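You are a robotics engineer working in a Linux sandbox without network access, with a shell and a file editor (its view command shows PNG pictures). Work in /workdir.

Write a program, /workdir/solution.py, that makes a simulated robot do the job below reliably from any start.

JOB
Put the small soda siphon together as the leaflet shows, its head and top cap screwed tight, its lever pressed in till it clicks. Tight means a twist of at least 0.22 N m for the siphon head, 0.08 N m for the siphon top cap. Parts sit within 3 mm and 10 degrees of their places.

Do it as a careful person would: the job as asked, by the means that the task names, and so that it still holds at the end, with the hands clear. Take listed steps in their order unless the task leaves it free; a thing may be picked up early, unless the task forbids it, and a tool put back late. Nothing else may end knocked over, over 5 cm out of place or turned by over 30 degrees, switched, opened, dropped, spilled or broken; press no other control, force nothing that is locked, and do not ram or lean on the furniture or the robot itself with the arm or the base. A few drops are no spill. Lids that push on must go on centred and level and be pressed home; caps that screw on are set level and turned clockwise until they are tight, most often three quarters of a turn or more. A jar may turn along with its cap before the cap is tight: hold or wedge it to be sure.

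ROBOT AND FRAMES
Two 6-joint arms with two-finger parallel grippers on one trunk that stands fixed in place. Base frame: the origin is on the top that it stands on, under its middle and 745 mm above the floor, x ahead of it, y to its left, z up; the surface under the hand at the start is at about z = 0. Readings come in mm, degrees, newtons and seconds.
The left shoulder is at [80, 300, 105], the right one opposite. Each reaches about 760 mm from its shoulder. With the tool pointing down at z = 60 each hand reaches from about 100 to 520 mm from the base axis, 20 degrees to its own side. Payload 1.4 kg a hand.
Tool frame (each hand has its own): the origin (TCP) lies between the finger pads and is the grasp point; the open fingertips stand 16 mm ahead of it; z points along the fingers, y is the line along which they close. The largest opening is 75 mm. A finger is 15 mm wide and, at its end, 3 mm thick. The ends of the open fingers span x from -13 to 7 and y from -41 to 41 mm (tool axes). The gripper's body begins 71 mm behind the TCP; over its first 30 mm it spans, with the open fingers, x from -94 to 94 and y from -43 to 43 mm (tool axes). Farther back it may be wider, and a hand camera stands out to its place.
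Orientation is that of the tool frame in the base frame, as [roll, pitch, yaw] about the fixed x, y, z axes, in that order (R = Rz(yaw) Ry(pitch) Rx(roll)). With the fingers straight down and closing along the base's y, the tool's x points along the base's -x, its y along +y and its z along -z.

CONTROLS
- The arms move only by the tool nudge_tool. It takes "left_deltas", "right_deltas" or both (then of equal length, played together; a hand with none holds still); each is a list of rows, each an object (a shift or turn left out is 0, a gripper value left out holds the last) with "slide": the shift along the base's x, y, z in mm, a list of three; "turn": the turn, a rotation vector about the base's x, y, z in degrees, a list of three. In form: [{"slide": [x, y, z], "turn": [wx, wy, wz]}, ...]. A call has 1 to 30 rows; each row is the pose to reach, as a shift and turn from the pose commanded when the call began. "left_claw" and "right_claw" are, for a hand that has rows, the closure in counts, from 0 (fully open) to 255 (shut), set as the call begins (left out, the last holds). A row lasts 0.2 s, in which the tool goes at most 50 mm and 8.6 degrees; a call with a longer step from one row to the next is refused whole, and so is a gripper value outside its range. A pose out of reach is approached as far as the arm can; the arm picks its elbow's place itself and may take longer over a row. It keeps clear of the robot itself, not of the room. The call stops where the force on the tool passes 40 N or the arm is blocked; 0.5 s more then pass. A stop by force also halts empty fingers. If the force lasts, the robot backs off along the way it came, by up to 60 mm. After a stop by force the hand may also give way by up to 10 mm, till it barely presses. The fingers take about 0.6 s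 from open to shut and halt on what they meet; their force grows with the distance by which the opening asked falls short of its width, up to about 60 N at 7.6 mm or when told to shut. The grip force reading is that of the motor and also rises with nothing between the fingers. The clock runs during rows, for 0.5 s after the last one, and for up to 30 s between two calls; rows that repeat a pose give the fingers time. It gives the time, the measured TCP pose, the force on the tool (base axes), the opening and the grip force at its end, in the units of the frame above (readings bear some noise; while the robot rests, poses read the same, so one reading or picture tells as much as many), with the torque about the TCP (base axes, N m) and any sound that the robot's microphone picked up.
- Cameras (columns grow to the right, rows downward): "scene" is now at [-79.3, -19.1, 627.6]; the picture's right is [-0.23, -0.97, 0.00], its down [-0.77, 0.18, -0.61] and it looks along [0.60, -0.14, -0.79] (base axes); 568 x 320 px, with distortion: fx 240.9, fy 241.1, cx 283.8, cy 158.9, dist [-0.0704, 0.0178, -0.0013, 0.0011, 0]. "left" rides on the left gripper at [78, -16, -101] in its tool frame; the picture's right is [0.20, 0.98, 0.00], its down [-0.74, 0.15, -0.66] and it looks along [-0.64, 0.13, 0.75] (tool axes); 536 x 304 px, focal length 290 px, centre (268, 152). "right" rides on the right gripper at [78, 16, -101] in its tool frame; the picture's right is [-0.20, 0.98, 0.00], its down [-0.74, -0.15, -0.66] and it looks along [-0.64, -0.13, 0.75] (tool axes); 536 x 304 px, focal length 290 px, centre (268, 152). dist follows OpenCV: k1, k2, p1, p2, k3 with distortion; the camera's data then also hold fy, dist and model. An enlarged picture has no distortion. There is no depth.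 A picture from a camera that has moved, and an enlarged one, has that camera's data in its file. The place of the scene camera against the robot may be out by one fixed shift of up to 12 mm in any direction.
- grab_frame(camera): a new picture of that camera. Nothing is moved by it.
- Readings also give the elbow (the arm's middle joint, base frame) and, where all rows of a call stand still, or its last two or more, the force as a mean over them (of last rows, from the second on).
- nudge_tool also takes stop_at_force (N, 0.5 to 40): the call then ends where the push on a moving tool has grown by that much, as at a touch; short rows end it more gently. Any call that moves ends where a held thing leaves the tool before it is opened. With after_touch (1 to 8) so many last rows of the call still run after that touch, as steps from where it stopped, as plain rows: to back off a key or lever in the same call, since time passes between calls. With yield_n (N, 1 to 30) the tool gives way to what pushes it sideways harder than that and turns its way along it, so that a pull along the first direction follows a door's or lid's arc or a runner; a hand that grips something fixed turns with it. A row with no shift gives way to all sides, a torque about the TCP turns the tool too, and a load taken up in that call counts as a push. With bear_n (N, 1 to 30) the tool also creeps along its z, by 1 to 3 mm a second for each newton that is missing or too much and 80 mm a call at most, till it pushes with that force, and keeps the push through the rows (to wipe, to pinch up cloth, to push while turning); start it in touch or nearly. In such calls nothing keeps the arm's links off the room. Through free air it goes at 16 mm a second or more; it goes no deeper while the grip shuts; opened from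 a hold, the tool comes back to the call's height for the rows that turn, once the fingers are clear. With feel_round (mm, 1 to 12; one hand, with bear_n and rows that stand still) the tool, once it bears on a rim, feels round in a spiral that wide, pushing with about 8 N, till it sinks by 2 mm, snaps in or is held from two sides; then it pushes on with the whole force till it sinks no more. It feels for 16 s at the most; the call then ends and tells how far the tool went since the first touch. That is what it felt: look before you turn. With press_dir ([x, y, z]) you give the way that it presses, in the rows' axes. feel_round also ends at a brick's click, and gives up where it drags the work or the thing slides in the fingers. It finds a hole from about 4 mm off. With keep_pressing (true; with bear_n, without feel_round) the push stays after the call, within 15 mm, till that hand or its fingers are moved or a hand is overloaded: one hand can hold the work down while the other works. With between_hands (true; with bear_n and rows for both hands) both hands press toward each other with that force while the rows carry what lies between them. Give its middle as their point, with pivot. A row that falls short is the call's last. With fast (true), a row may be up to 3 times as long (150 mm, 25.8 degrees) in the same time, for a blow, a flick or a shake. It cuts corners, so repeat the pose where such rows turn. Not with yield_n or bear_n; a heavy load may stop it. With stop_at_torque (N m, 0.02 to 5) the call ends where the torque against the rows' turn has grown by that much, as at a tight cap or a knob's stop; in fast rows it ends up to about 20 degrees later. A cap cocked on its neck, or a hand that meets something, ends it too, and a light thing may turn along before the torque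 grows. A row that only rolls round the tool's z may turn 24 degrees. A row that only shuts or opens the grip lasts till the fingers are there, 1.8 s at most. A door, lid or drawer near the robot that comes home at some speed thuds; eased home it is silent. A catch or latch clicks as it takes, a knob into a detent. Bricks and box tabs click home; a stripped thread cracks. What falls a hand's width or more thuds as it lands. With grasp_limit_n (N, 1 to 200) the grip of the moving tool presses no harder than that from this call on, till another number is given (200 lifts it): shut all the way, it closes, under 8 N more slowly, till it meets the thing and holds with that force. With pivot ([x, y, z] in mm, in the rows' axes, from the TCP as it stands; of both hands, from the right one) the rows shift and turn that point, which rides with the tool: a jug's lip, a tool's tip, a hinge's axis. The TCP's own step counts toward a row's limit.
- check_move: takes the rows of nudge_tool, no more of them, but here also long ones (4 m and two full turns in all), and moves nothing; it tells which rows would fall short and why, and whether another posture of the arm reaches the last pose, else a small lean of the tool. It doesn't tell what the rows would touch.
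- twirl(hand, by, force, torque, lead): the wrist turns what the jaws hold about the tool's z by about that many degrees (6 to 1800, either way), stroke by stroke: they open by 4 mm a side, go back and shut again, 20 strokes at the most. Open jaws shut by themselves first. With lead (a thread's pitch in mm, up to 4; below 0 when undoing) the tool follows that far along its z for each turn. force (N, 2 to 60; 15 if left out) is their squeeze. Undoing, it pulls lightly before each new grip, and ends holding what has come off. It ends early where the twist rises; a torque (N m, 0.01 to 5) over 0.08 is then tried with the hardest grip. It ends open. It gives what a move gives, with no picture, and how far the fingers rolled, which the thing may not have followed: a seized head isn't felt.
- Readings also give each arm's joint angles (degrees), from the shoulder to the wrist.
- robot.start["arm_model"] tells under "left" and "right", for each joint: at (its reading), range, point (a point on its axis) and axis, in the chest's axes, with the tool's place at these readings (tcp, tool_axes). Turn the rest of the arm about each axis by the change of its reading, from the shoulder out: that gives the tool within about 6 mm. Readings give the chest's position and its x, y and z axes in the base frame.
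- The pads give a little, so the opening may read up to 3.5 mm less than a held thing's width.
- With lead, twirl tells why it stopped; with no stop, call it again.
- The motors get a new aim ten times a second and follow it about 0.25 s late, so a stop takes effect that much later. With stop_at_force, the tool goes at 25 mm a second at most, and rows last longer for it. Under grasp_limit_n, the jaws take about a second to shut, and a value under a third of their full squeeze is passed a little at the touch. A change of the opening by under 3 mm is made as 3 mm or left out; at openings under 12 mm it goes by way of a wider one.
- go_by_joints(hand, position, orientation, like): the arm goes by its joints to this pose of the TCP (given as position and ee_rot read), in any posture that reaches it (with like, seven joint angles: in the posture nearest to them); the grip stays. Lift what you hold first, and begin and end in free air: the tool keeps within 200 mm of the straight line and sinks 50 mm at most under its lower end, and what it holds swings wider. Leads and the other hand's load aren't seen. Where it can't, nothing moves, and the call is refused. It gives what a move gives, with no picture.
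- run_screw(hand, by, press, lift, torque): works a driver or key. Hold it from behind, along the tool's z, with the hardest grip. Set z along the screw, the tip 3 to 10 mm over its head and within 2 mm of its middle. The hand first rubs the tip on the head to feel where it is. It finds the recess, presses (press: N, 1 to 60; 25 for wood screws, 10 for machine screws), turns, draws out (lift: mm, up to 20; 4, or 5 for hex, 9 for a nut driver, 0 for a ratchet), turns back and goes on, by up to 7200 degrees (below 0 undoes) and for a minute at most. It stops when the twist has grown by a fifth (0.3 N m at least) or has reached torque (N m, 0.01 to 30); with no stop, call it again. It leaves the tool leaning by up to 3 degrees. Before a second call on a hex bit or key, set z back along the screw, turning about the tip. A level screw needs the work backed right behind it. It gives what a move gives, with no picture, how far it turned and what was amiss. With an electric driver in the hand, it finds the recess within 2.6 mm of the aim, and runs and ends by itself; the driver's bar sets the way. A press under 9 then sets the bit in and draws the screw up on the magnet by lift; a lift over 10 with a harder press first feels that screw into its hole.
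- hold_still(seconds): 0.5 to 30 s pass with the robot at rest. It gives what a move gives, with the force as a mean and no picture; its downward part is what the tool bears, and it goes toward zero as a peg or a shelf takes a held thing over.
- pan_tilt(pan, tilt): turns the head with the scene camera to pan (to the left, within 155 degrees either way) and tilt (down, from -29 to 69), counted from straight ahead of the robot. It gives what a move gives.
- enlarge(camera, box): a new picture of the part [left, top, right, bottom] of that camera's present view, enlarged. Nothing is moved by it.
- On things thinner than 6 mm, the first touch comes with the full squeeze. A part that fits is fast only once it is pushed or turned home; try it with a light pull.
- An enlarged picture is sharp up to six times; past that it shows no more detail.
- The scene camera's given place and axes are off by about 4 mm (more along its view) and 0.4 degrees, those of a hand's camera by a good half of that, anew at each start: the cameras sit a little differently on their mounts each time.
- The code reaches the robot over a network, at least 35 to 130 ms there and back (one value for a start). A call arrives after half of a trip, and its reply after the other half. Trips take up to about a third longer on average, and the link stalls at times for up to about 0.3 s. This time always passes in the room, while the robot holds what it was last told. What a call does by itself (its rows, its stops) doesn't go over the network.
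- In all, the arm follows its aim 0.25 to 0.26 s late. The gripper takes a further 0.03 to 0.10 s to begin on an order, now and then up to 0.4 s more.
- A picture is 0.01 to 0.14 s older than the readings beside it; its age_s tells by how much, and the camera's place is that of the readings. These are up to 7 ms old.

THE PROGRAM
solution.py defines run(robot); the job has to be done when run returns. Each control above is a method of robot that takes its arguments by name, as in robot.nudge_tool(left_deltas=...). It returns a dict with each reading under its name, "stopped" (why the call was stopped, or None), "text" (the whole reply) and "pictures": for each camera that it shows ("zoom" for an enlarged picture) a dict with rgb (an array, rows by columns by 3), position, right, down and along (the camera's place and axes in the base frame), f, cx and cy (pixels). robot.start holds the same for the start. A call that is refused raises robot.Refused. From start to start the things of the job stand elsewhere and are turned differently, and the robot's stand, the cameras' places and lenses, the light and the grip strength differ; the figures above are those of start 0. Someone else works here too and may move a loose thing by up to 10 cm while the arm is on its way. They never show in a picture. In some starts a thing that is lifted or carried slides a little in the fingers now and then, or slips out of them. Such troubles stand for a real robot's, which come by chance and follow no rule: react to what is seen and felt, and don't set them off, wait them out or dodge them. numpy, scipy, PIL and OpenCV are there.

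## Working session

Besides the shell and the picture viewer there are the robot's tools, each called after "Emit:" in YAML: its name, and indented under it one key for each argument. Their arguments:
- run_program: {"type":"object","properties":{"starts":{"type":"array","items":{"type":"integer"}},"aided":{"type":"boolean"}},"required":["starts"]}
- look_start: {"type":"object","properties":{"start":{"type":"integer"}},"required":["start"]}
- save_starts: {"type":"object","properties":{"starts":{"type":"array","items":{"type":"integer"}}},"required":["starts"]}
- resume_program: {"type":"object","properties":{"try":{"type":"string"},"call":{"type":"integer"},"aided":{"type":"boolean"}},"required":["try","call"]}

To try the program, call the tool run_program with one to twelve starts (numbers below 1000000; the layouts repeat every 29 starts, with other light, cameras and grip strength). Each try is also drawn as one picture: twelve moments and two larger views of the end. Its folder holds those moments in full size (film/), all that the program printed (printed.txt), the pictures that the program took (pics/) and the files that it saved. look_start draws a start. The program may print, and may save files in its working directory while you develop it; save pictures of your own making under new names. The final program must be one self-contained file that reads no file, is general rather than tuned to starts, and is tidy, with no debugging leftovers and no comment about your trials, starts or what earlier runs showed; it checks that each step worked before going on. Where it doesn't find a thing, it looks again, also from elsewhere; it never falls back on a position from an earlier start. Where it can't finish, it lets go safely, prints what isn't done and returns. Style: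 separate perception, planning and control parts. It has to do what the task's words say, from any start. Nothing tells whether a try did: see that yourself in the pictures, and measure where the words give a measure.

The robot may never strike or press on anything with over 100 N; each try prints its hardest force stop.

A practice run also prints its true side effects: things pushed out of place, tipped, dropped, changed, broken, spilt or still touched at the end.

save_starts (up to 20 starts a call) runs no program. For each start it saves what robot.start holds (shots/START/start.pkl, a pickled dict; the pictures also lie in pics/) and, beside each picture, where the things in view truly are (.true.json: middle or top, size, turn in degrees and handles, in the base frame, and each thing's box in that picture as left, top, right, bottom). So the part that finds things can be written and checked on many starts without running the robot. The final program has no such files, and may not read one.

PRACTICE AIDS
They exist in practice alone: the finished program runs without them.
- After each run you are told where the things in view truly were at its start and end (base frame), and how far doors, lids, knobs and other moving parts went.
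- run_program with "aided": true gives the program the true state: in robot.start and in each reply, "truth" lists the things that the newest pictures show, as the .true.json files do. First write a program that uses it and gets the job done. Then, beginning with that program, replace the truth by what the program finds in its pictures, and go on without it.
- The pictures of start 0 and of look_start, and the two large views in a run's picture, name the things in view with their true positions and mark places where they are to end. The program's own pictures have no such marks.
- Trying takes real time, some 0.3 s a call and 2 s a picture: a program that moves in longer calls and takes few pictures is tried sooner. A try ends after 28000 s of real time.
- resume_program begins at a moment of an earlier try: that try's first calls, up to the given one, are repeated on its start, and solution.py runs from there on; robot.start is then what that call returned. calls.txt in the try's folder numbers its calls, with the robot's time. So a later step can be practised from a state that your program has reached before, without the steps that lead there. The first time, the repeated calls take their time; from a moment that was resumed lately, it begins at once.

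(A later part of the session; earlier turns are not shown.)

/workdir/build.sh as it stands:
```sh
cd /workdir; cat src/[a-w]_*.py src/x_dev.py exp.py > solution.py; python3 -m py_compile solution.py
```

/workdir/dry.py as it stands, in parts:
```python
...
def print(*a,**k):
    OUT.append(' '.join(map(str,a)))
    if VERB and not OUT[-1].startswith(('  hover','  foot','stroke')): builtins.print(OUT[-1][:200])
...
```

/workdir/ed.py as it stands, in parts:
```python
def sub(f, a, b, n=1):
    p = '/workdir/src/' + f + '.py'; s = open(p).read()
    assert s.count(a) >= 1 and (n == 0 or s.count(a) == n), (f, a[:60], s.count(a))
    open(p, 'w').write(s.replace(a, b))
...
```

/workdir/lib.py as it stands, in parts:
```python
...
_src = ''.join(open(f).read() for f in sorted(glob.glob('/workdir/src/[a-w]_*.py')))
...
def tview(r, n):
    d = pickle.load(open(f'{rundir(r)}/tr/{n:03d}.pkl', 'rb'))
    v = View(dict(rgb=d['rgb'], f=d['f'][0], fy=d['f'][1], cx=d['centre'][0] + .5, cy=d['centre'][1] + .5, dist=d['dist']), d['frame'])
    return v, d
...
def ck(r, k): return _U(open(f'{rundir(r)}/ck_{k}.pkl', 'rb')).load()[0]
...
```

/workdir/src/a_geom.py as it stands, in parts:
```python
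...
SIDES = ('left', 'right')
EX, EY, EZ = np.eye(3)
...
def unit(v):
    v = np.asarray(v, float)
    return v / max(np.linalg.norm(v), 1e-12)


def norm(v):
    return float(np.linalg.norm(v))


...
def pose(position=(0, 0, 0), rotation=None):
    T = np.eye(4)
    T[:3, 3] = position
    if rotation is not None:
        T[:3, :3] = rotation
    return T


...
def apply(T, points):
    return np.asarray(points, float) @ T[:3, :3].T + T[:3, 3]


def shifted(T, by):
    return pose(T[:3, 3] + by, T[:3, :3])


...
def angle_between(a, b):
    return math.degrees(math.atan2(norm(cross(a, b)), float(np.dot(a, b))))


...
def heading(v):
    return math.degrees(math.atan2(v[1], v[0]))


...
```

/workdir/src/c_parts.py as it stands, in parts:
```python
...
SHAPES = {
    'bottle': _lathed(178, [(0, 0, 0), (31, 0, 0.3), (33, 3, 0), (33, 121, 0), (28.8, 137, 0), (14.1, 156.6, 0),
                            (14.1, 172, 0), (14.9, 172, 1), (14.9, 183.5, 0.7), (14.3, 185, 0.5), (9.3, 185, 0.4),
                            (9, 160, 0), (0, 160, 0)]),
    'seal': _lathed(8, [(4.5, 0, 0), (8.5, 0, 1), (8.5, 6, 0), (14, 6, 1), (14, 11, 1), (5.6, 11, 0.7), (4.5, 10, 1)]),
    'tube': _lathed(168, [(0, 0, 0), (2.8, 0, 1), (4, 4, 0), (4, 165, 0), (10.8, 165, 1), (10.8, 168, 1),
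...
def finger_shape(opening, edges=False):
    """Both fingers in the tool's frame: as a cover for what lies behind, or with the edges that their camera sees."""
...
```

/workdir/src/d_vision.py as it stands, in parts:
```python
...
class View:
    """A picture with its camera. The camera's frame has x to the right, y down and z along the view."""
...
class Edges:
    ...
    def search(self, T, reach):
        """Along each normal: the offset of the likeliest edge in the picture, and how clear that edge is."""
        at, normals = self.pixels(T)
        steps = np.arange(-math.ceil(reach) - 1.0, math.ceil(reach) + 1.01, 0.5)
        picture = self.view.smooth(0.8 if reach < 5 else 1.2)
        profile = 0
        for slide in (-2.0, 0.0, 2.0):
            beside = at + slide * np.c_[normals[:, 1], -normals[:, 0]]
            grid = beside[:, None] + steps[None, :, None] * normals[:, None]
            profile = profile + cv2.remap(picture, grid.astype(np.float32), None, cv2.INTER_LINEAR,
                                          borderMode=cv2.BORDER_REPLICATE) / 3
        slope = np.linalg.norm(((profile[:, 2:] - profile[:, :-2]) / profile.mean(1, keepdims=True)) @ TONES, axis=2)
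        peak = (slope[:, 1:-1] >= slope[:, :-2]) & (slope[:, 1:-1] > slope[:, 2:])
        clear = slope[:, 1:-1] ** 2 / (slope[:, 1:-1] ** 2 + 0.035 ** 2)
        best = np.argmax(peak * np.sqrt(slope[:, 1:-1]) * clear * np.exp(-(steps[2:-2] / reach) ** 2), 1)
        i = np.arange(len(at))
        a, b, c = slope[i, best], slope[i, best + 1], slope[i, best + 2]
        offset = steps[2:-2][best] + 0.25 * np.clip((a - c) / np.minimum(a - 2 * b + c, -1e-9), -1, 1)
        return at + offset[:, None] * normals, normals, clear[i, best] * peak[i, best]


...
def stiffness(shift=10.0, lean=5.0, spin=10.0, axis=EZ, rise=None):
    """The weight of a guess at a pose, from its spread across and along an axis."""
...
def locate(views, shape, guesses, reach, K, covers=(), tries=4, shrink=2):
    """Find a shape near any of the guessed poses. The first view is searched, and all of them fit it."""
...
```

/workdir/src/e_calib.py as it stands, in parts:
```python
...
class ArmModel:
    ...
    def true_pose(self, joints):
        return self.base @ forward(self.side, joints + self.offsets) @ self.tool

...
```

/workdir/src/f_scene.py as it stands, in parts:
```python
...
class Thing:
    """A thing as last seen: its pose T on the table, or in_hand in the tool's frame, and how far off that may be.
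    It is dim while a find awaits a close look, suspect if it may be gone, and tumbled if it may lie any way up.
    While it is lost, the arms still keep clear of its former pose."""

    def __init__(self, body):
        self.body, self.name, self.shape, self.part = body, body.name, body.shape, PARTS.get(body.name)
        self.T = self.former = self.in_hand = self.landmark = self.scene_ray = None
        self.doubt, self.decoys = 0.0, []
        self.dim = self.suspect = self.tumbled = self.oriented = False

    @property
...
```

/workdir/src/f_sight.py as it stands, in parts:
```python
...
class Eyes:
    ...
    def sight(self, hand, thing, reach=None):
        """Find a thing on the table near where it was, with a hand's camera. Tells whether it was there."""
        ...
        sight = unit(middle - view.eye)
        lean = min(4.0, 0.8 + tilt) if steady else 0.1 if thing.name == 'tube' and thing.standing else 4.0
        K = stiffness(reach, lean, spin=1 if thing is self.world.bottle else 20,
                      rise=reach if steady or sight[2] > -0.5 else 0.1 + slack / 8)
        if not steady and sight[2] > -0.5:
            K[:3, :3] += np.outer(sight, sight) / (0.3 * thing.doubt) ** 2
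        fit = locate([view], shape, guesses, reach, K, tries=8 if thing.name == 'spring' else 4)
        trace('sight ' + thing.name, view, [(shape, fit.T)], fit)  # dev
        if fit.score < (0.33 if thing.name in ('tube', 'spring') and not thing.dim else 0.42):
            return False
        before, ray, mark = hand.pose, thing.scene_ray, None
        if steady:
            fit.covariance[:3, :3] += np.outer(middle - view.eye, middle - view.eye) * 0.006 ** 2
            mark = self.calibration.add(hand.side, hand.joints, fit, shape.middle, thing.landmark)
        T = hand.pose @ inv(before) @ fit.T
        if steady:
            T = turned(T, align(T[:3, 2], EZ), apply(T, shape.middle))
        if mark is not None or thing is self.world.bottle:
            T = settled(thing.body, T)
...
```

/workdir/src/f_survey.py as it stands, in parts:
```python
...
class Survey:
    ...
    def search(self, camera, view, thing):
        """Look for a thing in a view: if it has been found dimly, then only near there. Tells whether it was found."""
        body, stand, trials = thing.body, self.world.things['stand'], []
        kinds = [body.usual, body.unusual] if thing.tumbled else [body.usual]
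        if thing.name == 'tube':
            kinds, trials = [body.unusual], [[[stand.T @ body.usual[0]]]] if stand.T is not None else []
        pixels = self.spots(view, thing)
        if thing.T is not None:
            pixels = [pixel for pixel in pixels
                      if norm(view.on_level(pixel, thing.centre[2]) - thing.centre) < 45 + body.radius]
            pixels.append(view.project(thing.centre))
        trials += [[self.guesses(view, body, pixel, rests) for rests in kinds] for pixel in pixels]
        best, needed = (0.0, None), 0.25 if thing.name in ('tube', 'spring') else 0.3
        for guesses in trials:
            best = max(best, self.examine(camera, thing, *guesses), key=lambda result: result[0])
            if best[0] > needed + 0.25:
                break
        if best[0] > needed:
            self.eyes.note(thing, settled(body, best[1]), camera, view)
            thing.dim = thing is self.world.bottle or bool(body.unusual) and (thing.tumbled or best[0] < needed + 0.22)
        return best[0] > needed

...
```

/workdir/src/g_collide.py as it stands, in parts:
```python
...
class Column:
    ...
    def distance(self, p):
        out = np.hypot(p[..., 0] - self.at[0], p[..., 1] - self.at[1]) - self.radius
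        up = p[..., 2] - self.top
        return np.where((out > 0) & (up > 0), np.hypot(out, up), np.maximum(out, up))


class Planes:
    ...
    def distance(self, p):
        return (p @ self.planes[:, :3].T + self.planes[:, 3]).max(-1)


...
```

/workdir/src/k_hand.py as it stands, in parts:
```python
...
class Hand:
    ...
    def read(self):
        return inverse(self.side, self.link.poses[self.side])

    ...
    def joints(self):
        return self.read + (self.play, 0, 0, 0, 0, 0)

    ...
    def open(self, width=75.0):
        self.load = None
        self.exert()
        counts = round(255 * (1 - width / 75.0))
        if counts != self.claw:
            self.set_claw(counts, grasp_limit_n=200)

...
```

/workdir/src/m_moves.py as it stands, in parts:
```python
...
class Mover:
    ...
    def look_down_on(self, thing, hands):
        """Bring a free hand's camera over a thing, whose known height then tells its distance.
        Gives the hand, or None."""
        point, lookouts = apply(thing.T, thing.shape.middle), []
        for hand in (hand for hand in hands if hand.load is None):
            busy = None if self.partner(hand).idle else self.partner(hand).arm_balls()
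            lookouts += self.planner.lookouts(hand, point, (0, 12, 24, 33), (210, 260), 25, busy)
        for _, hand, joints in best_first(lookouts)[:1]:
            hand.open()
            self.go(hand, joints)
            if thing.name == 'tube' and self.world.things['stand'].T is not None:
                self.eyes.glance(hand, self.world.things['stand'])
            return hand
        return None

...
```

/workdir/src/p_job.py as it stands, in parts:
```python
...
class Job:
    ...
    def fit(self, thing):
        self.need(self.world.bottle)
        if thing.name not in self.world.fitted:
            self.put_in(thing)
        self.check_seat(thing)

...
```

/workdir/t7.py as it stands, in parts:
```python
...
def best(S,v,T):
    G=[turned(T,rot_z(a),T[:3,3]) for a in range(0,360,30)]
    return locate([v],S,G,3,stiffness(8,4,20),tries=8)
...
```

```bash
cd /workdir && cat lib.py ed.py; grep -n "def lookouts" -A32 src/h_plan.py; grep -n "def wariness" -A8 src/*.py; grep -n "tube\|stand" src/c_parts.py; grep -n "class Shape" -A30 src/b_shapes.py
```

```text
import glob, pickle, os, numpy as np
_src = ''.join(open(f).read() for f in sorted(glob.glob('/workdir/src/[a-w]_*.py')))
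exec(_src)
np.set_printoptions(precision=2, suppress=True, linewidth=200)
def trace(*a, **k): pass
def rundir(r='-'): return sorted(glob.glob('/workdir/runs/*'))[-1] if r == '-' else sorted(glob.glob(f'/workdir/runs/{r}*'))[0]
def log(r='-'):
    out = []
    with open(rundir(r) + '/log.pkl', 'rb') as f:
        while True:
            try: out.append(pickle.load(f))
            except EOFError: return out
def tview(r, n):
    d = pickle.load(open(f'{rundir(r)}/tr/{n:03d}.pkl', 'rb'))
    v = View(dict(rgb=d['rgb'], f=d['f'][0], fy=d['f'][1], cx=d['centre'][0] + .5, cy=d['centre'][1] + .5, dist=d['dist']), d['frame'])
    return v, d
class _U(pickle.Unpickler):
    def persistent_load(s, k): return None if k[0] == 'robot' else {'cls': globals(), 'part': PARTS, 'body': BODIES, 'shape': SHAPES}[k[0]][k[1]]
def ck(r, k): return _U(open(f'{rundir(r)}/ck_{k}.pkl', 'rb')).load()[0]
Thing.former = None
def sub(f, a, b, n=1):
    p = '/workdir/src/' + f + '.py'; s = open(p).read()
    assert s.count(a) >= 1 and (n == 0 or s.count(a) == n), (f, a[:60], s.count(a))
    open(p, 'w').write(s.replace(a, b))
def cut(f, a, b, new):
    """replace from the start of a up to (not including) b; b=None: to the end"""
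    p = '/workdir/src/' + f + '.py'; s = open(p).read()
    assert s.count(a) == 1, (f, a[:60], s.count(a))
    i = s.index(a); j = len(s) if b is None else s.index(b, i + 1)
    open(p, 'w').write(s[:i] + new + s[j:])
426:    def lookouts(self, hand, point, leans, distances, least, busy=None, blind=None):
427-        """Postures from which a hand's camera sees a point past a busy arm and, if given, across a blind direction."""
428-        choices = []
429-        for yaw, lean, distance in itertools.product(range(-180, 180, 15), leans, distances):
430-            rotation, sight = hand_rotation(yaw, lean), hand_rotation(yaw, lean + 24)[:, 2]
431-            tool = pose(point - distance * sight - rotation @ (78, 0, -101), rotation)
432-            choices.append(((yaw, lean, distance, sight), [tool]))
433-        screens = [self.world.balls_of(thing) for thing in self.world.loose() if norm((thing.centre - point)[:2]) > 30]
434-        screen = Balls(np.vstack([ROBOT_BALLS] + screens + ([] if busy is None else [busy])))
435-        found = []
436-        for (yaw, lean, distance, sight), joints, margin, gaps in in_reach(self.space(hand, 75, busy=busy), choices):
437-            if gaps[:-1].min() > least and gaps[-1] > 5:
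438-                clear = screen.distance(point - np.linspace(25, distance, 14)[:, None] * sight).min()
439-                across = 0 if blind is None else 30 * abs(math.sin(math.radians(yaw - blind)))
440-                merit = across + min(gaps[:-1].min() - least, 20) / 3 + min(margin, 10) / 2 + min(clear, 12)
441-                dislike = distance / 15 + abs(lean - np.mean(leans)) / 10 + abs(joints[5]) / 40
442-                found.append(Option(merit - dislike, hand, joints))
443-        return best_first(found)
src/h_plan.py:20:def wariness(tried, hand, T):
src/h_plan.py-21-    """How much less a tool pose is worth because a hand has been tried near it before."""
src/h_plan.py-22-    return 7 * sum(hand is earlier and np.all(np.less(gap(T, there), (40, 25))) for earlier, there in tried)
src/h_plan.py-23-
src/h_plan.py-24-
src/h_plan.py-25-def grasp_pose(part, spin, lean):
src/h_plan.py-26-    """The tool's pose in a part's frame."""
src/h_plan.py-27-    rotation = hand_rotation(spin, lean)
src/h_plan.py-28-    return pose(part.grip - rotation @ part.depth, rotation)
34:    'tube': _lathed(168, [(0, 0, 0), (2.8, 0, 1), (4, 4, 0), (4, 165, 0), (10.8, 165, 1), (10.8, 168, 1),
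45:    'stand': _lathed(25, [(0, 0, 0), (40, 0, 1), (40, 10, 0.5), (38, 12, 0.5), (21, 12, 0.5), (21, 50, 1),
91:        self.handy = self.unusual if name == 'tube' else rests[:len(rests) - awkward]
100:    Body('stand', _wreath(40, 7, 6, 16) + _wreath(28, 9, 6) + _wreath(21, 10, 22, 6) + _wreath(21, 10, 42, 6),
102:    Body('tube', _stack(4.5, 4.5, 160, 8) + [(0, 0, 167, 11)],
126:    standing bottle: its seat in the end, the narrow gates that it passes on the way down, where it is released, and
135:        self.standoff, self.lift = more.get('standoff', 50.0), more.get('lift', 25.0)
142:    Part('bottle', 66, (0, 0, 106), (-1, 0, 5), 50, (60, 68, 76), weight=3.8, standoff=70, lift=20),
144:    Part('tube', 21.6, (0, 0, 166.5), (0, 0, 9), 30, (70, 76, 64), seat=25, gates=(190,), release=35, lift=60),
157:    *[Part('tube', 8, (0, 0, z), (1, 0, 11), 30, opening=24, steepest=180) for z in (60, 105, 150)],
167:COVERED = {'head': ('seal', 'tube'), 'cap': ('plunger', 'spring')}
169:ORDER = ('seal', 'tube', 'head', 'plunger', 'lever', 'spring', 'cap')
127:class Shape:
128-    """Solids joined together, less a cut, with further straight edges."""
129-
130-    RAY = np.cumsum(np.r_[0.5, 0.3 * 1.055 ** np.arange(56)])
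131-
132-    def __init__(self, solids, middle, cut=None, lines=()):
133-        self.solids, self.middle, self.cut = solids, np.array(middle, float), cut
134-        self.lines = np.array(lines, float)
135-
136-    def inside(self, points):
137-        hit = np.any([s.inside(points) for s in self.solids], 0)
138-        return hit & ~self.cut.inside(points, -0.1) if self.cut else hit
139-
140-    def around(self, middle):
141-        """The same shape, to be fitted about another point."""
142-        twin = copy.copy(self)
143-        twin.middle = np.array(middle, float)
144-        return twin
145-
146-    def hides(self, points, eye):
147-        ray = eye - points
148-        ray /= np.linalg.norm(ray, axis=1)[:, None]
149-        return self.inside(points[:, None] + self.RAY[None, :, None] * ray[:, None]).any(1)
150-
151-    def edges(self, eye, step):
152-        """Points, tangents and weights of the edges that the eye sees."""
153-        found = [e for s in self.solids for e in s.edges(eye, step)] + [_segment(a, b, step) for a, b in self.lines]
154-        points, tangents, weights = (np.concatenate(c) for c in zip(*found))
155-        keep = ~self.hides(points, eye)
156-        if self.cut:
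157-            keep &= ~self.cut.inside(points)
```

```bash
cd /workdir && cat src/c_parts.py | sed -n 1,169p; sed -n 30,193p src/b_shapes.py
```

```text
# =====================================================================================
# The parts. Each has its origin at its foot and z upward, as it sits in the siphon
# =====================================================================================

def _lathed(middle, profile):
    return Shape([Lathe(profile)], (0, 0, middle))


def _spout(*body):
    """The parts of the head that are not round: the spout and, opposite it, the slot for the lever."""
    course = [(14, 0, 25.5), (41.25, 0, 28.6), (46.25, 0, 26.7), (55.05, 0, 12.1)]
    spout = [rod(a, b, 4.65, end) for a, b, end in zip(course, course[1:], (0, 0, 1))]
    lines = [[(-12.6, -3.1, 46), (-12.6, 3.1, 46)]]
    for y in (-3.1, 3.1):
        lines += [[(-12.6, y, 46), (-12.6, y, 59)], [(-12.6, y, 59), (-8, y, 59)]]
    return Shape(list(body) + spout, (0, 0, 35), box(-20, -4, -3.1, 3.1, 46, 70) if body else None, lines)


def _lever():
    ring = Lathe([(3.1, 0, 0), (7, 0, 1), (7, 5, 1), (3.7, 5, 0.5), (3.1, 4.4, 1)])
    ends = [[(x, -6.7, 0.1), (x, 6.7, 0.1), (x, 6.7, top), (x, -6.7, top)] for x, top in ((20.7, 9.1), (58.8, 13.4))]
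    return Shape([ring, box(6, 21, -2.45, 2.45, 0, 5), Block(*ends, 0.6)], (22, 0, 4))


_HUB = Lathe([(0, 25, 0), (15.3, 25, 0), (15.3, 1.2, 1), (16.3, 0, 0.6), (20, 0, 1), (20, 30, 1), (13, 33, 0.7),
              (13, 59, 1), (8.7, 59, 0.8), (8, 58, 0.4), (8, 34, 0), (0, 34, 0)])
SHAPES = {
    'bottle': _lathed(178, [(0, 0, 0), (31, 0, 0.3), (33, 3, 0), (33, 121, 0), (28.8, 137, 0), (14.1, 156.6, 0),
                            (14.1, 172, 0), (14.9, 172, 1), (14.9, 183.5, 0.7), (14.3, 185, 0.5), (9.3, 185, 0.4),
                            (9, 160, 0), (0, 160, 0)]),
    'seal': _lathed(8, [(4.5, 0, 0), (8.5, 0, 1), (8.5, 6, 0), (14, 6, 1), (14, 11, 1), (5.6, 11, 0.7), (4.5, 10, 1)]),
    'tube': _lathed(168, [(0, 0, 0), (2.8, 0, 1), (4, 4, 0), (4, 165, 0), (10.8, 165, 1), (10.8, 168, 1),
                          (6, 168, 0.5), (6, 175, 0.5), (5, 176, 0.5), (0, 176, 0)]),
    'head': _spout(_HUB),
    'hub': Shape([_HUB], (0, 0, 35)),
    'spout': Group([(_spout(), np.eye(4))], [(_spout(_HUB), np.eye(4))], (0, 0, 35)),
    'plunger': _lathed(15, [(0, 0, 0), (6.8, 0, 1), (6.8, 3, 0), (7, 3, 1), (7, 12.2, 1), (2.55, 12.2, 0.5),
                            (2.55, 37.1, 0.5), (1.7, 38, 0.5), (0, 38, 0)]),
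    'lever': _lever(),
    'spring': Shape([Coil(5.3, 0.75, [(0, 0.75), (0.75, 1.05), (5.2, 13.95), (5.95, 14.25)])], (0, 0, 7.5)),
    'spring hull': _lathed(7.5, [(0, 0, 0), (6, 0, 0), (6, 15, 0), (0, 15, 0)]),
    'cap': _lathed(14, [(0, 0, 0), (17, 0, 1), (17, 23.2, 1), (12, 25.7, 0), (6, 27.4, 0), (0, 28, 0)]),
    'stand': _lathed(25, [(0, 0, 0), (40, 0, 1), (40, 10, 0.5), (38, 12, 0.5), (21, 12, 0.5), (21, 50, 1),
                          (5, 50, 0.5)]),
}


def finger_shape(opening, edges=False):
    """Both fingers in the tool's frame: as a cover for what lies behind, or with the edges that their camera sees."""
    solids, lines = [], []
    for s in (-1, 1):
        def at(x, out, z):
            return x, s * (opening / 2 + out), z

        def section(back, z, inner, outer):
            return [at(back, inner, z), at(6.3, inner, z), at(6.3, outer, z), at(back, outer, z)]
        if edges:
            outer = [at(5.85, 2.75, 14.3), at(5.85, 7.5, -12.2), at(5.9, 25.1, -54.3), at(5.9, 25.1, -62.2)]
            lines += list(zip(outer, outer[1:]))
            if opening > 40:
                lines += [(at(5.85, -0.4, 14.3), at(-7.7, 0, 14.3)), (at(-7.7, 0, 14.3), at(-42, 1.65, -25.7))]
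        else:
            middle = section(-31, -12, 0.5, 8.2)
            solids += [Block(section(-7.7, 15, -0.4, 3.2), middle, 0), Block(middle, section(-75, -62, 2.5, 29), 0)]
    return Shape(solids or [box(0, 1, 0, 1, -200, -199, 0)], (0, 0, -5), lines=lines)


def _stack(radius, low, high, step=None):
    heights = np.linspace(low, high, max(2, int((high - low) / (step or 0.8 * radius)) + 2))
    return [(0, 0, z, radius) for z in heights]


def _wreath(radius, size, z, count=8):
    return [(*(radius - size) * direction(360 * k / count)[:2], z, size) for k in range(count)]


def _rest(height, tilt=0.0, roll=0.0):
    return pose((0, 0, height), rot_y(tilt) @ rot_z(roll))


class Body:
    """How a thing looks and lies: the balls that cover it, its tint against the table, its area in view and its
    resting poses. The first of these are the usual ones; from the awkward last ones it cannot be picked for fitting."""

    def __init__(self, name, balls, tint, area, rests, centre, usual=1, awkward=0):
        self.name, self.shape, self.balls = name, SHAPES[name], np.array(balls, float)
        self.tint, self.area, self.rests, self.centre = np.array(tint), area, rests, np.array(centre, float)
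        self.usual, self.unusual = rests[:usual], rests[usual:]
        self.handy = self.unusual if name == 'tube' else rests[:len(rests) - awkward]
        self.round, self.vivid = name not in ('head', 'lever'), norm(tint) > 0.3
        self.radius = float(np.max(np.linalg.norm(self.balls[:, :3] - self.centre, axis=1) + self.balls[:, 3]))


BODIES = {body.name: body for body in [
    Body('bottle', _stack(34, 30, 118, 15) + _wreath(34, 12, 11) + [(0, 0, 140, 22)] + _stack(15.5, 160, 172)
         + _wreath(15.5, 6, 180, 6),
         tint=(-1.0, 0.14), area=8000, rests=[_rest(0)], centre=(0, 0, 80)),
    Body('stand', _wreath(40, 7, 6, 16) + _wreath(28, 9, 6) + _wreath(21, 10, 22, 6) + _wreath(21, 10, 42, 6),
         tint=(0.42, 0.07), area=4500, rests=[_rest(0)], centre=(0, 0, 18)),
    Body('tube', _stack(4.5, 4.5, 160, 8) + [(0, 0, 167, 11)],
         tint=(-0.17, 0), area=1500, rests=[_rest(12), _rest(3.8, 87.6)], centre=(0, 0, 100)),
    Body('head', _wreath(20.5, 9, 8) + _wreath(20.5, 9, 23) + _stack(13.5, 36, 47) + _wreath(13.5, 5, 55, 6)
         + [(26, 0, 26.5, 5), (35, 0, 27.5, 5), (44, 0, 28, 5), (49, 0, 22, 5), (53.5, 0, 14.5, 5.5)],
         tint=(-0.25, 0), area=2000, centre=(3, 0, 25), usual=4, awkward=1,
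         rests=[_rest(26.5, 103.6, 69), _rest(26.5, 103.6, -69), _rest(20, 89.5, 73), _rest(20, 89.5, -73),
                _rest(0), _rest(59, 180)]),
    Body('cap', _wreath(17.3, 8, 7.5) + _wreath(17.3, 8, 18) + [(0, 0, 17, 11)],
         tint=(0.8, -0.44), area=1200, rests=[_rest(0), _rest(17, 90), _rest(28, 180)], centre=(0, 0, 14), awkward=1),
    Body('lever', _wreath(7.2, 3, 2.5, 5) + [(11, 0, 2.5, 3.5), (17, 0, 2.5, 3.5)]
         + [(x, 0, 6.5, 7.5) for x in (26, 35, 44, 54)],
         tint=(0.8, -0.44), area=750, centre=(31, 0, 6), awkward=3,
         rests=[_rest(0), _rest(6.9, 90, 90), _rest(6.9, 90, -90), _rest(6.7, 173.6, 180)]),
    Body('seal', _wreath(14, 4, 7.5) + [(0, 0, 5.5, 5.5)],
         tint=(0.77, -0.21), area=550, rests=[_rest(0), _rest(14, 90), _rest(11, 180)], centre=(0, 0, 7), awkward=2),
    Body('plunger', [(0, 0, 6.5, 7.5)] + _stack(3, 15, 35, 5),
         tint=(0.97, 0.3), area=300, rests=[_rest(0), _rest(7, 90), _rest(9, 100)], centre=(0, 0, 13)),
    Body('spring', _wreath(7, 2.5, 2.5, 6) + _wreath(7, 2.5, 7.5, 6) + _wreath(7, 2.5, 12.5, 6),
         tint=(-0.2, 0), area=170, rests=[_rest(0), _rest(6, 90)], centre=(0, 0, 7.5)),
]}


class Part:
    """How a part is handled. Its grip point meets the tool's point depth. Heights are those of its foot on the
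    standing bottle: its seat in the end, the narrow gates that it passes on the way down, where it is released, and
    its berth after that. The fingers may point so steeply against its axis, and close along a line with so much slant
    toward its x, y and z. A threaded part has a pitch, and is firm at a twist well over the one asked for."""

    def __init__(self, name, width, grip, depth, squeeze, leans=(), seat=0.0, gates=(), release=0.0, **more):
        self.name, self.body = name, BODIES[name]
        self.width, self.grip, self.depth = width, np.array(grip, float), np.array(depth, float)
        self.squeeze, self.leans, self.seat, self.gates, self.release = squeeze, leans, seat, gates, release
        self.opening = more.get('opening', min(75.0, width + 22.0))
        self.standoff, self.lift = more.get('standoff', 50.0), more.get('lift', 25.0)
        self.steepest, self.slant = more.get('steepest', 110), more.get('slant', (1, 1, 0.05))
        self.weight, self.pitch, self.firm = (more.get(key, 0.0) for key in ('weight', 'pitch', 'firm'))
        self.berth = release if self.pitch else seat


PARTS = {part.name: part for part in [
    Part('bottle', 66, (0, 0, 106), (-1, 0, 5), 50, (60, 68, 76), weight=3.8, standoff=70, lift=20),
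    Part('seal', 28, (0, 0, 9.2), (2, 0, 12.5), 15, (26, 32, 38), seat=179, gates=(185,), release=181.5),
    Part('tube', 21.6, (0, 0, 166.5), (0, 0, 9), 30, (70, 76, 64), seat=25, gates=(190,), release=35, lift=60),
    Part('head', 26, (0, 0, 49), (-1, 0, 8), 58, (40, 50, 60), seat=172.5, gates=(201, 190), release=181,
         weight=0.7, pitch=3, firm=0.25, opening=44),
    Part('plunger', 5.1, (0, 0, 33.5), (1, 0, 10.5), 20, (36, 41, 47), seat=205, gates=(231.5,), release=209),
    Part('lever', 13.2, (30, 0, 8), (1, 0, 12), 45, (36, 41, 47), seat=218, gates=(243, 231.5), release=222,
         slant=(0.05, 1, 0.05)),
    Part('spring', 12, (0, 0, 12), (1.5, 0, 11.5), 12, (36, 41, 47), seat=223, gates=(243,), release=227),
    Part('cap', 34, (0, 0, 21), (-1, 0, 7), 20, (38, 44, 52), seat=224, gates=(243, 231.5), release=228.5,
         pitch=1.5, firm=0.19, opening=50),
]}
SPARE_GRIPS = [
    Part('bottle', 29.8, (0, 0, 175), (-1, 0, 6), 50, (45, 30, 60, 15), weight=3.8, lift=20),
    Part('seal', 28, (0, 0, 6), (2, 0, 12.5), 15, opening=40, steepest=180),
    *[Part('tube', 8, (0, 0, z), (1, 0, 11), 30, opening=24, steepest=180) for z in (60, 105, 150)],
    Part('head', 40, (0, 0, 9), (-1, 0, 8), 45, opening=58, steepest=180, weight=0.7),
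    Part('plunger', 14, (0, 0, 7), (1, 0, 11), 20, opening=26, steepest=180),
    Part('lever', 14, (0, 0, 4), (1, 0, 13), 30, opening=25, slant=(0.3, 1, 0.15)),
    Part('lever', 12.5, (45, 0, 6), (1, 0, 12), 45, opening=26, steepest=180, slant=(0.05, 1, 1)),
    Part('lever', 5, (11, 0, 2.5), (1, 0, 13), 30, opening=20, steepest=180, slant=(0.05, 1, 1)),
    Part('lever', 66, (26, 0, 3), (1, 0, 13), 20, opening=75, steepest=180, slant=(1, 0.05, 0.15)),
    Part('spring', 12, (0, 0, 9), (1.5, 0, 11.5), 12, opening=23, steepest=180),
    Part('cap', 34, (0, 0, 10), (-1, 0, 9), 20, opening=46, steepest=180),
]
COVERED = {'head': ('seal', 'tube'), 'cap': ('plunger', 'spring')}
WITH_PLAY = {'lever': 'lever', 'spring': 'spring hull'}
ORDER = ('seal', 'tube', 'head', 'plunger', 'lever', 'spring', 'cap')
    return [_segment(r0 * d + z0 * EZ, r1 * d + z1 * EZ, step, weight) for d in sides]


class Lathe:
    """A solid of revolution. Its profile is a list of (radius, height, weight of the ring's edge there)."""

    CELL = 0.1

    def __init__(self, profile, frame=None, outline=1.0):
        self.profile = np.array(profile, float)
        self.frame = np.eye(4) if frame is None else frame
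        self.outline = outline
        self.low = self.profile[:, 1].min() - 1
        cells = (self.profile[:, :2] - (0, self.low)) / self.CELL
        self.raster = np.zeros((int(cells[:, 1].max()) + 10, int(cells[:, 0].max()) + 10), np.uint8)
        cv2.fillPoly(self.raster, [np.round(cells * 16).astype(np.int32)], 1, shift=4)
        self.raster = cv2.erode(self.raster, np.ones((3, 3), np.uint8))

    def inside(self, points):
        p = apply(inv(self.frame), points)
        col = np.minimum((np.hypot(p[..., 0], p[..., 1]) / self.CELL + 0.5).astype(int), self.raster.shape[1] - 1)
        row = np.clip(((p[..., 2] - self.low) / self.CELL + 0.5).astype(int), 0, self.raster.shape[0] - 1)
        return self.raster[row, col] > 0

    def edges(self, eye, step):
        eye = apply(inv(self.frame), eye)
        found = [_ring(r, z, step, w) for r, z, w in self.profile if w > 0]
        for (r0, z0, _), (r1, z1, _) in zip(self.profile[:-1], self.profile[1:]):
            if z1 - z0 > 0.9 and self.outline:
                found += _limbs(r0, z0, r1, z1, eye, step, self.outline)
        return [(apply(self.frame, p), t @ self.frame[:3, :3].T, w) for p, t, w in found]


def rod(a, b, radius, end=0.0):
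    a, b = np.array(a, float), np.array(b, float)
    length = norm(b - a)
    return Lathe([(0, 0, 0), (radius, 0, 0), (radius, length, end), (0, length, 0)], pose(a, align(EZ, b - a)))


class Coil:
    """A wire wound about the z axis. Its course is a list of (turns, height)."""

    def __init__(self, radius, wire, course):
        self.radius, self.wire, self.course = radius, wire, np.array(course, float)

    def _centre(self, turns):
        angle, height = 2 * np.pi * turns, np.interp(turns, *self.course.T)
        return np.stack([self.radius * np.cos(angle), self.radius * np.sin(angle), height], -1)

    def inside(self, points):
        share = np.arctan2(points[..., 1], points[..., 0]) / (2 * np.pi) % 1
        turns = share[..., None] + np.arange(math.ceil(self.course[-1, 0]))
        up = np.abs(np.interp(turns, *self.course.T, right=1e3) - points[..., 2:]).min(-1)
        return np.hypot(up, np.hypot(points[..., 0], points[..., 1]) - self.radius) < self.wire - 0.1

    def edges(self, eye, step):
        turns = _spaced(2 * np.pi * self.radius * self.course[-1, 0], step) * self.course[-1, 0]
        centres = self._centre(turns)
        tangents = (self._centre(turns + 1e-4) - centres) / (2e-4 * np.pi * self.radius)
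        out = np.cross(tangents, eye - centres)
        out *= self.wire / np.linalg.norm(out, axis=1)[:, None]
        return [(centres + sign * out, tangents, np.ones(len(turns))) for sign in (-1, 1)]


class Block:
    """A convex solid between two end faces with the same number of corners."""

    def __init__(self, first, second, weight=1.0):
        self.first, self.second, self.weight = np.array(first, float), np.array(second, float), weight
        middle = np.vstack([self.first, self.second]).mean(0)
        n = len(self.first)
        faces = [self.first, self.second]
        faces += [np.array([self.first[i], self.first[(i + 1) % n], self.second[(i + 1) % n], self.second[i]])
                  for i in range(n)]
        self.planes = []
        for face in faces:
            normal = unit(cross(face[2] - face[0], face[-1] - face[1]))
            normal *= np.sign(normal @ (face.mean(0) - middle))
            self.planes.append(np.append(normal, -normal @ face.mean(0)))
        self.planes = np.array(self.planes)

    def inside(self, points, skin=0.15):
        return (points @ self.planes[:, :3].T + self.planes[:, 3]).max(-1) < -skin

    def edges(self, eye, step):
        if not self.weight:
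            return []
        pairs = list(zip(self.first, self.second))
        for face in (self.first, self.second):
            pairs += list(zip(face, np.roll(face, 1, 0)))
        return [_segment(a, b, step, self.weight) for a, b in pairs]


def box(x0, x1, y0, y1, z0, z1, weight=1.0):
    return Block(*[[(x, y0, z0), (x, y1, z0), (x, y1, z1), (x, y0, z1)] for x in (x0, x1)], weight)


class Shape:
    """Solids joined together, less a cut, with further straight edges."""

    RAY = np.cumsum(np.r_[0.5, 0.3 * 1.055 ** np.arange(56)])

    def __init__(self, solids, middle, cut=None, lines=()):
        self.solids, self.middle, self.cut = solids, np.array(middle, float), cut
        self.lines = np.array(lines, float)

    def inside(self, points):
        hit = np.any([s.inside(points) for s in self.solids], 0)
        return hit & ~self.cut.inside(points, -0.1) if self.cut else hit

    def around(self, middle):
        """The same shape, to be fitted about another point."""
        twin = copy.copy(self)
        twin.middle = np.array(middle, float)
        return twin

    def hides(self, points, eye):
        ray = eye - points
        ray /= np.linalg.norm(ray, axis=1)[:, None]
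        return self.inside(points[:, None] + self.RAY[None, :, None] * ray[:, None]).any(1)

    def edges(self, eye, step):
        """Points, tangents and weights of the edges that the eye sees."""
        found = [e for s in self.solids for e in s.edges(eye, step)] + [_segment(a, b, step) for a, b in self.lines]
        points, tangents, weights = (np.concatenate(c) for c in zip(*found))
        keep = ~self.hides(points, eye)
        if self.cut:
            keep &= ~self.cut.inside(points)
        return points[keep], tangents[keep], weights[keep]


class Group(Shape):
    """Shapes fixed to each other, each with its pose. Those that are mere covers hide edges, but have none."""

    def __init__(self, members, covers, middle):
        self.members, self.covers, self.middle = members, members + covers, np.array(middle, float)

    def inside(self, points):
        return np.any([shape.inside(apply(inv(T), points)) for shape, T in self.covers], 0)

    def edges(self, eye, step):
        found = []
        for shape, T in self.members:
            points, tangents, weights = shape.edges(apply(inv(T), eye), step)
            points, keep = apply(T, points), np.ones(len(points), bool)
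            for cover, where in self.covers:
                if cover is not shape and keep.any():
                    keep[keep] = ~cover.hides(apply(inv(where), points[keep]), apply(inv(where), eye))
            found.append((points[keep], tangents[keep] @ T[:3, :3].T, weights[keep]))
        return tuple(np.concatenate(c) for c in zip(*found))


class Squashed(Shape):
    """A soft shape, pressed together along its y to a share of its width."""

    def __init__(self, shape, share):
        self.shape, self.scale, self.middle = shape, np.array([1, share, 1]), shape.middle

    def inside(self, points):
        return self.shape.inside(points / self.scale)

    def edges(self, eye, step):
        points, tangents, weights = self.shape.edges(eye / self.scale, step)
        return points * self.scale, tangents * self.scale, weights
```

```bash
cd /workdir && cat > x1.py <<'E'
from lib import *
import re, sys, multiprocessing as mp
import lib
src = lib._src.replace("(slope[:, 1:-1] ** 2 + 0.035 ** 2)", "(slope[:, 1:-1] ** 2 + FAINT[0] ** 2)")
FAINT=[0.035]
exec(src)
def trace(*a, **k): pass
items=[]
for f in sorted(glob.glob('runs/0[78][0-9]*/out.txt')):
    r=f.split('/')[1]
    if r<'074': continue
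    for l in open(f):
        m=re.match(r'  # (\d+) sight tube ([\d.]+) n(\d+) \[(.*?)\]',l)
        if m and float(m.group(4).split()[2])>10: items.append((float(m.group(2)),r,int(m.group(1))))
items.sort()
items=[i for i in items if i[1][:3]!='088' or i[2]<300][:45]+items[60::12]
def one(it):
    s,r,n=it
    v,d=tview(r,n); T=d['poses'][0]; shape=SHAPES['tube']
    v=View(dict(rgb=d['rgb'], f=d['f'][0], fy=d['f'][1], cx=d['centre'][0] + .5, cy=d['centre'][1] + .5, dist=d['dist']), d['frame'])
    v.covers=[(finger_shape(44),d['covers'][0])] if 0 else []
    out=[]
    right=v.frame[:3,0]*(1,1,0); right=unit(right)
    for faint in (0.035,0.025,0.018,0.012):
        FAINT[0]=faint
        K=stiffness(10,0.1,20,rise=0.5)
        t=locate([v],shape,[T],10,K).score
        fs=[locate([v],shape,[shifted(T,right*dx)],10,K) for dx in (-50,-32,32,50)]
        f=max([x.score for x in fs if x.count>50 and norm(x.position-T[:3,3])>12] or [0])
        out+= [t,f]
    return s,r,n,np.array(out)
with mp.Pool(8) as p:
    R=p.map(one,items)
for s,r,n,o in R: print(s,r,n,o)
A=np.array([o for *_,o in R]); print(np.percentile(A,[0,5,50,95,100],axis=0))
E
nproc; OMP_NUM_THREADS=1 python3 x1.py
```

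```text
2
0.26 088_start165 54 [0.26 0.22 0.33 0.27 0.4  0.3  0.45 0.35]
0.27 088_start165 246 [0.28 0.26 0.32 0.3  0.37 0.35 0.42 0.39]
0.29 088_start165 110 [0.58 0.55 0.61 0.59 0.64 0.62 0.68 0.66]
0.29 088_start165 140 [0.3  0.24 0.35 0.28 0.4  0.31 0.46 0.37]
0.29 088_start165 174 [0.29 0.24 0.34 0.28 0.38 0.31 0.42 0.37]
0.29 088_start165 180 [0.29 0.23 0.35 0.27 0.39 0.3  0.45 0.35]
0.29 088_start165 210 [0.29 0.24 0.34 0.26 0.39 0.3  0.44 0.35]
0.29 088_start165 253 [0.29 0.23 0.35 0.26 0.4  0.3  0.45 0.35]
0.29 088_start165 286 [0.29 0.24 0.34 0.28 0.4  0.31 0.46 0.36]
0.3 088_start165 264 [0.57 0.55 0.6  0.6  0.63 0.63 0.66 0.66]
0.31 088_start165 50 [0.31 0.24 0.36 0.28 0.43 0.32 0.47 0.37]
0.31 088_start165 133 [0.31 0.25 0.37 0.29 0.42 0.34 0.5  0.39]
0.31 088_start165 191 [0.57 0.54 0.61 0.59 0.65 0.62 0.67 0.66]
0.32 088_start165 41 [0.32 0.23 0.38 0.27 0.44 0.31 0.48 0.36]
0.34 088_start165 45 [0.33 0.25 0.39 0.3  0.46 0.34 0.51 0.39]
0.36 076_start49 40 [0.36 0.21 0.44 0.23 0.51 0.26 0.59 0.29]
0.39 076_start50 50 [0.39 0.21 0.49 0.23 0.57 0.26 0.65 0.29]
0.4 076_start60 35 [0.4  0.22 0.48 0.25 0.55 0.28 0.63 0.35]
0.4 082_start120 38 [0.41 0.23 0.48 0.28 0.55 0.31 0.61 0.36]
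0.4 085_start142 33 [0.41 0.23 0.45 0.28 0.5  0.32 0.55 0.37]
0.41 082_start113 34 [0.41 0.23 0.46 0.27 0.51 0.32 0.55 0.37]
0.42 078_start79 33 [0.43 0.24 0.51 0.29 0.57 0.33 0.63 0.37]
0.42 081_start107 44 [0.42 0.27 0.48 0.29 0.52 0.34 0.58 0.4 ]
0.44 080_start91 48 [0.44 0.24 0.5  0.26 0.56 0.28 0.61 0.31]
0.44 081_start99 45 [0.44 0.27 0.55 0.31 0.64 0.34 0.72 0.36]
0.45 078_start75 53 [0.46 0.29 0.5  0.32 0.53 0.34 0.57 0.36]
0.46 081_start100 43 [0.5  0.13 0.57 0.18 0.64 0.23 0.7  0.27]
0.47 081_start108 33 [0.47 0.28 0.56 0.32 0.61 0.35 0.69 0.42]
0.48 078_start78 41 [0.48 0.23 0.56 0.25 0.63 0.27 0.69 0.3 ]
0.5 085_start137 34 [0.5  0.22 0.57 0.24 0.63 0.27 0.68 0.29]
0.51 076_start43 41 [0.51 0.27 0.6  0.31 0.67 0.36 0.75 0.41]
0.51 081_start100 44 [0.57 0.2  0.64 0.22 0.69 0.24 0.74 0.26]
0.51 081_start101 41 [0.52 0.25 0.6  0.27 0.66 0.29 0.71 0.32]
0.52 078_start75 51 [0.53 0.28 0.56 0.3  0.58 0.33 0.6  0.36]
0.52 078_start76 41 [0.53 0.29 0.57 0.32 0.6  0.34 0.63 0.37]
0.52 078_start84 57 [0.52 0.2  0.58 0.22 0.63 0.24 0.68 0.29]
0.52 085_start136 40 [0.53 0.24 0.6  0.27 0.66 0.29 0.72 0.33]
0.53 078_start75 52 [0.53 0.21 0.57 0.23 0.61 0.26 0.64 0.29]
0.53 081_start103 39 [0.52 0.23 0.6  0.25 0.67 0.3  0.71 0.35]
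0.53 085_start135 36 [0.55 0.31 0.6  0.33 0.63 0.35 0.66 0.38]
0.53 085_start136 42 [0.53 0.23 0.58 0.25 0.62 0.27 0.65 0.29]
0.53 085_start137 35 [0.56 0.23 0.61 0.27 0.67 0.3  0.7  0.35]
0.54 076_start60 36 [0.55 0.15 0.61 0.17 0.66 0.2  0.69 0.24]
0.54 081_start99 46 [0.54 0.16 0.6  0.16 0.63 0.19 0.68 0.22]
0.54 085_start135 35 [0.55 0.27 0.59 0.3  0.65 0.33 0.69 0.36]
0.53 078_start75 52 [0.53 0.21 0.57 0.23 0.61 0.26 0.64 0.29]
0.55 081_start101 42 [0.57 0.19 0.64 0.2  0.69 0.23 0.73 0.27]
0.57 084_start123 36 [0.58 0.25 0.65 0.28 0.7  0.33 0.75 0.37]
0.58 085_start145 34 [0.58 0.22 0.65 0.26 0.69 0.3  0.74 0.35]
0.6 082_start115 35 [0.63 0.27 0.68 0.32 0.73 0.35 0.76 0.4 ]
0.62 081_start107 45 [0.61 0.16 0.67 0.18 0.7  0.18 0.73 0.23]
0.63 078_start78 42 [0.67 0.18 0.73 0.18 0.77 0.21 0.78 0.26]
0.64 085_start141 44 [0.67 0.25 0.74 0.28 0.78 0.31 0.83 0.35]
0.65 082_start116 39 [0.71 0.1  0.75 0.14 0.77 0.17 0.79 0.23]
0.66 085_start137 36 [0.66 0.25 0.71 0.28 0.75 0.3  0.77 0.33]
0.67 082_start120 40 [0.68 0.2  0.74 0.23 0.79 0.24 0.82 0.28]
0.68 082_start117 34 [0.7  0.31 0.74 0.32 0.76 0.34 0.79 0.38]
0.7 081_start108 35 [0.69 0.29 0.74 0.33 0.78 0.35 0.81 0.38]
0.71 081_start104 34 [0.71 0.22 0.75 0.24 0.76 0.27 0.78 0.3 ]
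0.73 080_start94 37 [0.73 0.28 0.78 0.3  0.81 0.34 0.85 0.39]
0.74 085_start140 37 [0.74 0.09 0.79 0.11 0.83 0.15 0.85 0.2 ]
0.78 081_start105 43 [0.78 0.21 0.81 0.25 0.83 0.28 0.84 0.33]
[[0.26 0.09 0.32 0.11 0.37 0.15 0.42 0.2 ]
 [0.29 0.15 0.34 0.17 0.39 0.19 0.45 0.23]
 [0.53 0.23 0.58 0.27 0.63 0.3  0.68 0.35]
 [0.71 0.31 0.75 0.33 0.78 0.36 0.83 0.42]
 [0.78 0.55 0.81 0.6  0.83 0.63 0.85 0.66]]
```

```bash
cd /workdir && cat > e1.py <<'E'
from ed import *
sub('f_scene', '''    While it is lost, the arms still keep clear of its former pose."""''',
 '''    While it is lost, the arms still keep clear of its former pose. Its misses are the lines of sight along which a
    hand's camera has failed to make it out."""''')
sub('f_scene', "self.doubt, self.decoys = 0.0, []", "self.doubt, self.decoys, self.misses = 0.0, [], []")
sub('f_sight', '''        if fit.score < (0.33 if thing.name in ('tube', 'spring') and not thing.dim else 0.42):
            return False
''', '''        faint = thing.name in ('tube', 'spring') and not thing.dim
        expected = norm(apply(fit.T, shape.middle) - middle) < 3
        if fit.score < (0.42 if not faint else 0.26 if expected else 0.33):
            thing.misses.append(sight)
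            return False
''')
sub('f_survey', '''            thing.dim = thing is self.world.bottle or bool(body.unusual) and (thing.tumbled or best[0] < needed + 0.22)
''', '''            if thing.name == 'tube' and thing.standing:
                thing.tumbled = False
            thing.dim = thing is self.world.bottle or bool(body.unusual) and (thing.tumbled or best[0] < needed + 0.22)
''')
sub('h_plan', "def lookouts(self, hand, point, leans, distances, least, busy=None, blind=None):",
 "def lookouts(self, hand, point, leans, distances, least, busy=None, blind=None, drawback=lambda sight: 0):")
sub('h_plan', "dislike = distance / 15 + abs(lean - np.mean(leans)) / 10 + abs(joints[5]) / 40",
 "dislike = drawback(sight) + distance / 15 + abs(lean - np.mean(leans)) / 10 + abs(joints[5]) / 40")
s = open('src/h_plan.py').read()
s += '''
    def overlooks(self, hand, thing, busy):
        """Lookouts over a thing, rather not where it has been missed. A pale one shows best against the table."""
        point = apply(thing.T, thing.shape.middle)

        def drawback(sight):
            behind = point + np.linspace(0, point[2] / -sight[2], 12)[:, None] * sight
            cluttered = not thing.body.vivid and self.world.ground.distance(behind).min() < 0
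            return 12 * (cluttered + sum(angle_between(sight, miss) < 30 for miss in thing.misses))
        return self.lookouts(hand, point, (0, 12, 24, 33), (210, 260), 25, busy, drawback=drawback)
'''
open('src/h_plan.py', 'w').write(s)
sub('m_moves', '''        point, lookouts = apply(thing.T, thing.shape.middle), []
''', '''        lookouts = []
''')
sub('m_moves', "lookouts += self.planner.lookouts(hand, point, (0, 12, 24, 33), (210, 260), 25, busy)", "lookouts += self.planner.overlooks(hand, thing, busy)")
E
python3 e1.py; tail -22 src/h_plan.py; grep -n "def angle_between" -A4 src/a_geom.py; cat > x2.py <<'E'
from lib import *
m=ck('088_start165',3)
for t in m.world.things.values(): t.misses=[]
t=m.world.things['tube']; point=apply(t.T,t.shape.middle)
for side in SIDES:
    h=m.hands[side]
    for name,L in (('old',m.planner.lookouts(h,point,(0,12,24,33),(210,260),25,None)),('new',m.planner.overlooks(h,t,None))):
        print(side,name,len(L))
        for o in L[:8]:
            eye=(h.model.true_pose(o.plan)@m.eyes.mounts[side])[:3,3]; s=unit(point-eye)
            print('   ',round(o.merit,1),round(heading(s)),round(angle_between(s,-EZ)),(point+s*point[2]/-s[2]).round())
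E
python3 x2.py
```

```text
            choices.append(((yaw, lean, distance, sight), [tool]))
        screens = [self.world.balls_of(thing) for thing in self.world.loose() if norm((thing.centre - point)[:2]) > 30]
        screen = Balls(np.vstack([ROBOT_BALLS] + screens + ([] if busy is None else [busy])))
        found = []
        for (yaw, lean, distance, sight), joints, margin, gaps in in_reach(self.space(hand, 75, busy=busy), choices):
            if gaps[:-1].min() > least and gaps[-1] > 5:
                clear = screen.distance(point - np.linspace(25, distance, 14)[:, None] * sight).min()
                across = 0 if blind is None else 30 * abs(math.sin(math.radians(yaw - blind)))
                merit = across + min(gaps[:-1].min() - least, 20) / 3 + min(margin, 10) / 2 + min(clear, 12)
                dislike = drawback(sight) + distance / 15 + abs(lean - np.mean(leans)) / 10 + abs(joints[5]) / 40
                found.append(Option(merit - dislike, hand, joints))
        return best_first(found)

    def overlooks(self, hand, thing, busy):
        """Lookouts over a thing, rather not where it has been missed. A pale one shows best against the table."""
        point = apply(thing.T, thing.shape.middle)

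        def drawback(sight):
            behind = point + np.linspace(0, point[2] / -sight[2], 12)[:, None] * sight
            cluttered = not thing.body.vivid and self.world.ground.distance(behind).min() < 0
            return 12 * (cluttered + sum(angle_between(sight, miss) < 30 for miss in thing.misses))
        return self.lookouts(hand, point, (0, 12, 24, 33), (210, 260), 25, busy, drawback=drawback)
98:def angle_between(a, b):
99-    return math.degrees(math.atan2(norm(cross(a, b)), float(np.dot(a, b))))
100-
101-
102-def align(a, b):
left old 10
    8.0 6 58 [683. 334.   0.]
    7.7 21 58 [666. 407.   0.]
    7.5 -9 58 [680. 260.   0.]
    7.2 36 58 [630. 472.   0.]
    4.5 5 58 [681. 329.   0.]
    2.8 20 58 [666. 401.   0.]
    2.8 7 49 [603. 329.   0.]
    2.7 22 49 [590. 381.   0.]
left new 10
    2.2 -24 58 [659. 189.   0.]
    -4.0 6 58 [683. 334.   0.]
    -4.3 21 58 [666. 407.   0.]
    -4.5 -9 58 [680. 260.   0.]
    -4.8 36 58 [630. 472.   0.]
    -7.5 5 58 [681. 329.   0.]
    -9.2 20 58 [666. 401.   0.]
    -9.2 7 49 [603. 329.   0.]
right old 0
right new 0
```

```bash
cd /workdir && sh build.sh && awk 'length>120 && !/# dev$/' src/[a-w]_*.py | head
```

```text
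(no output)
```

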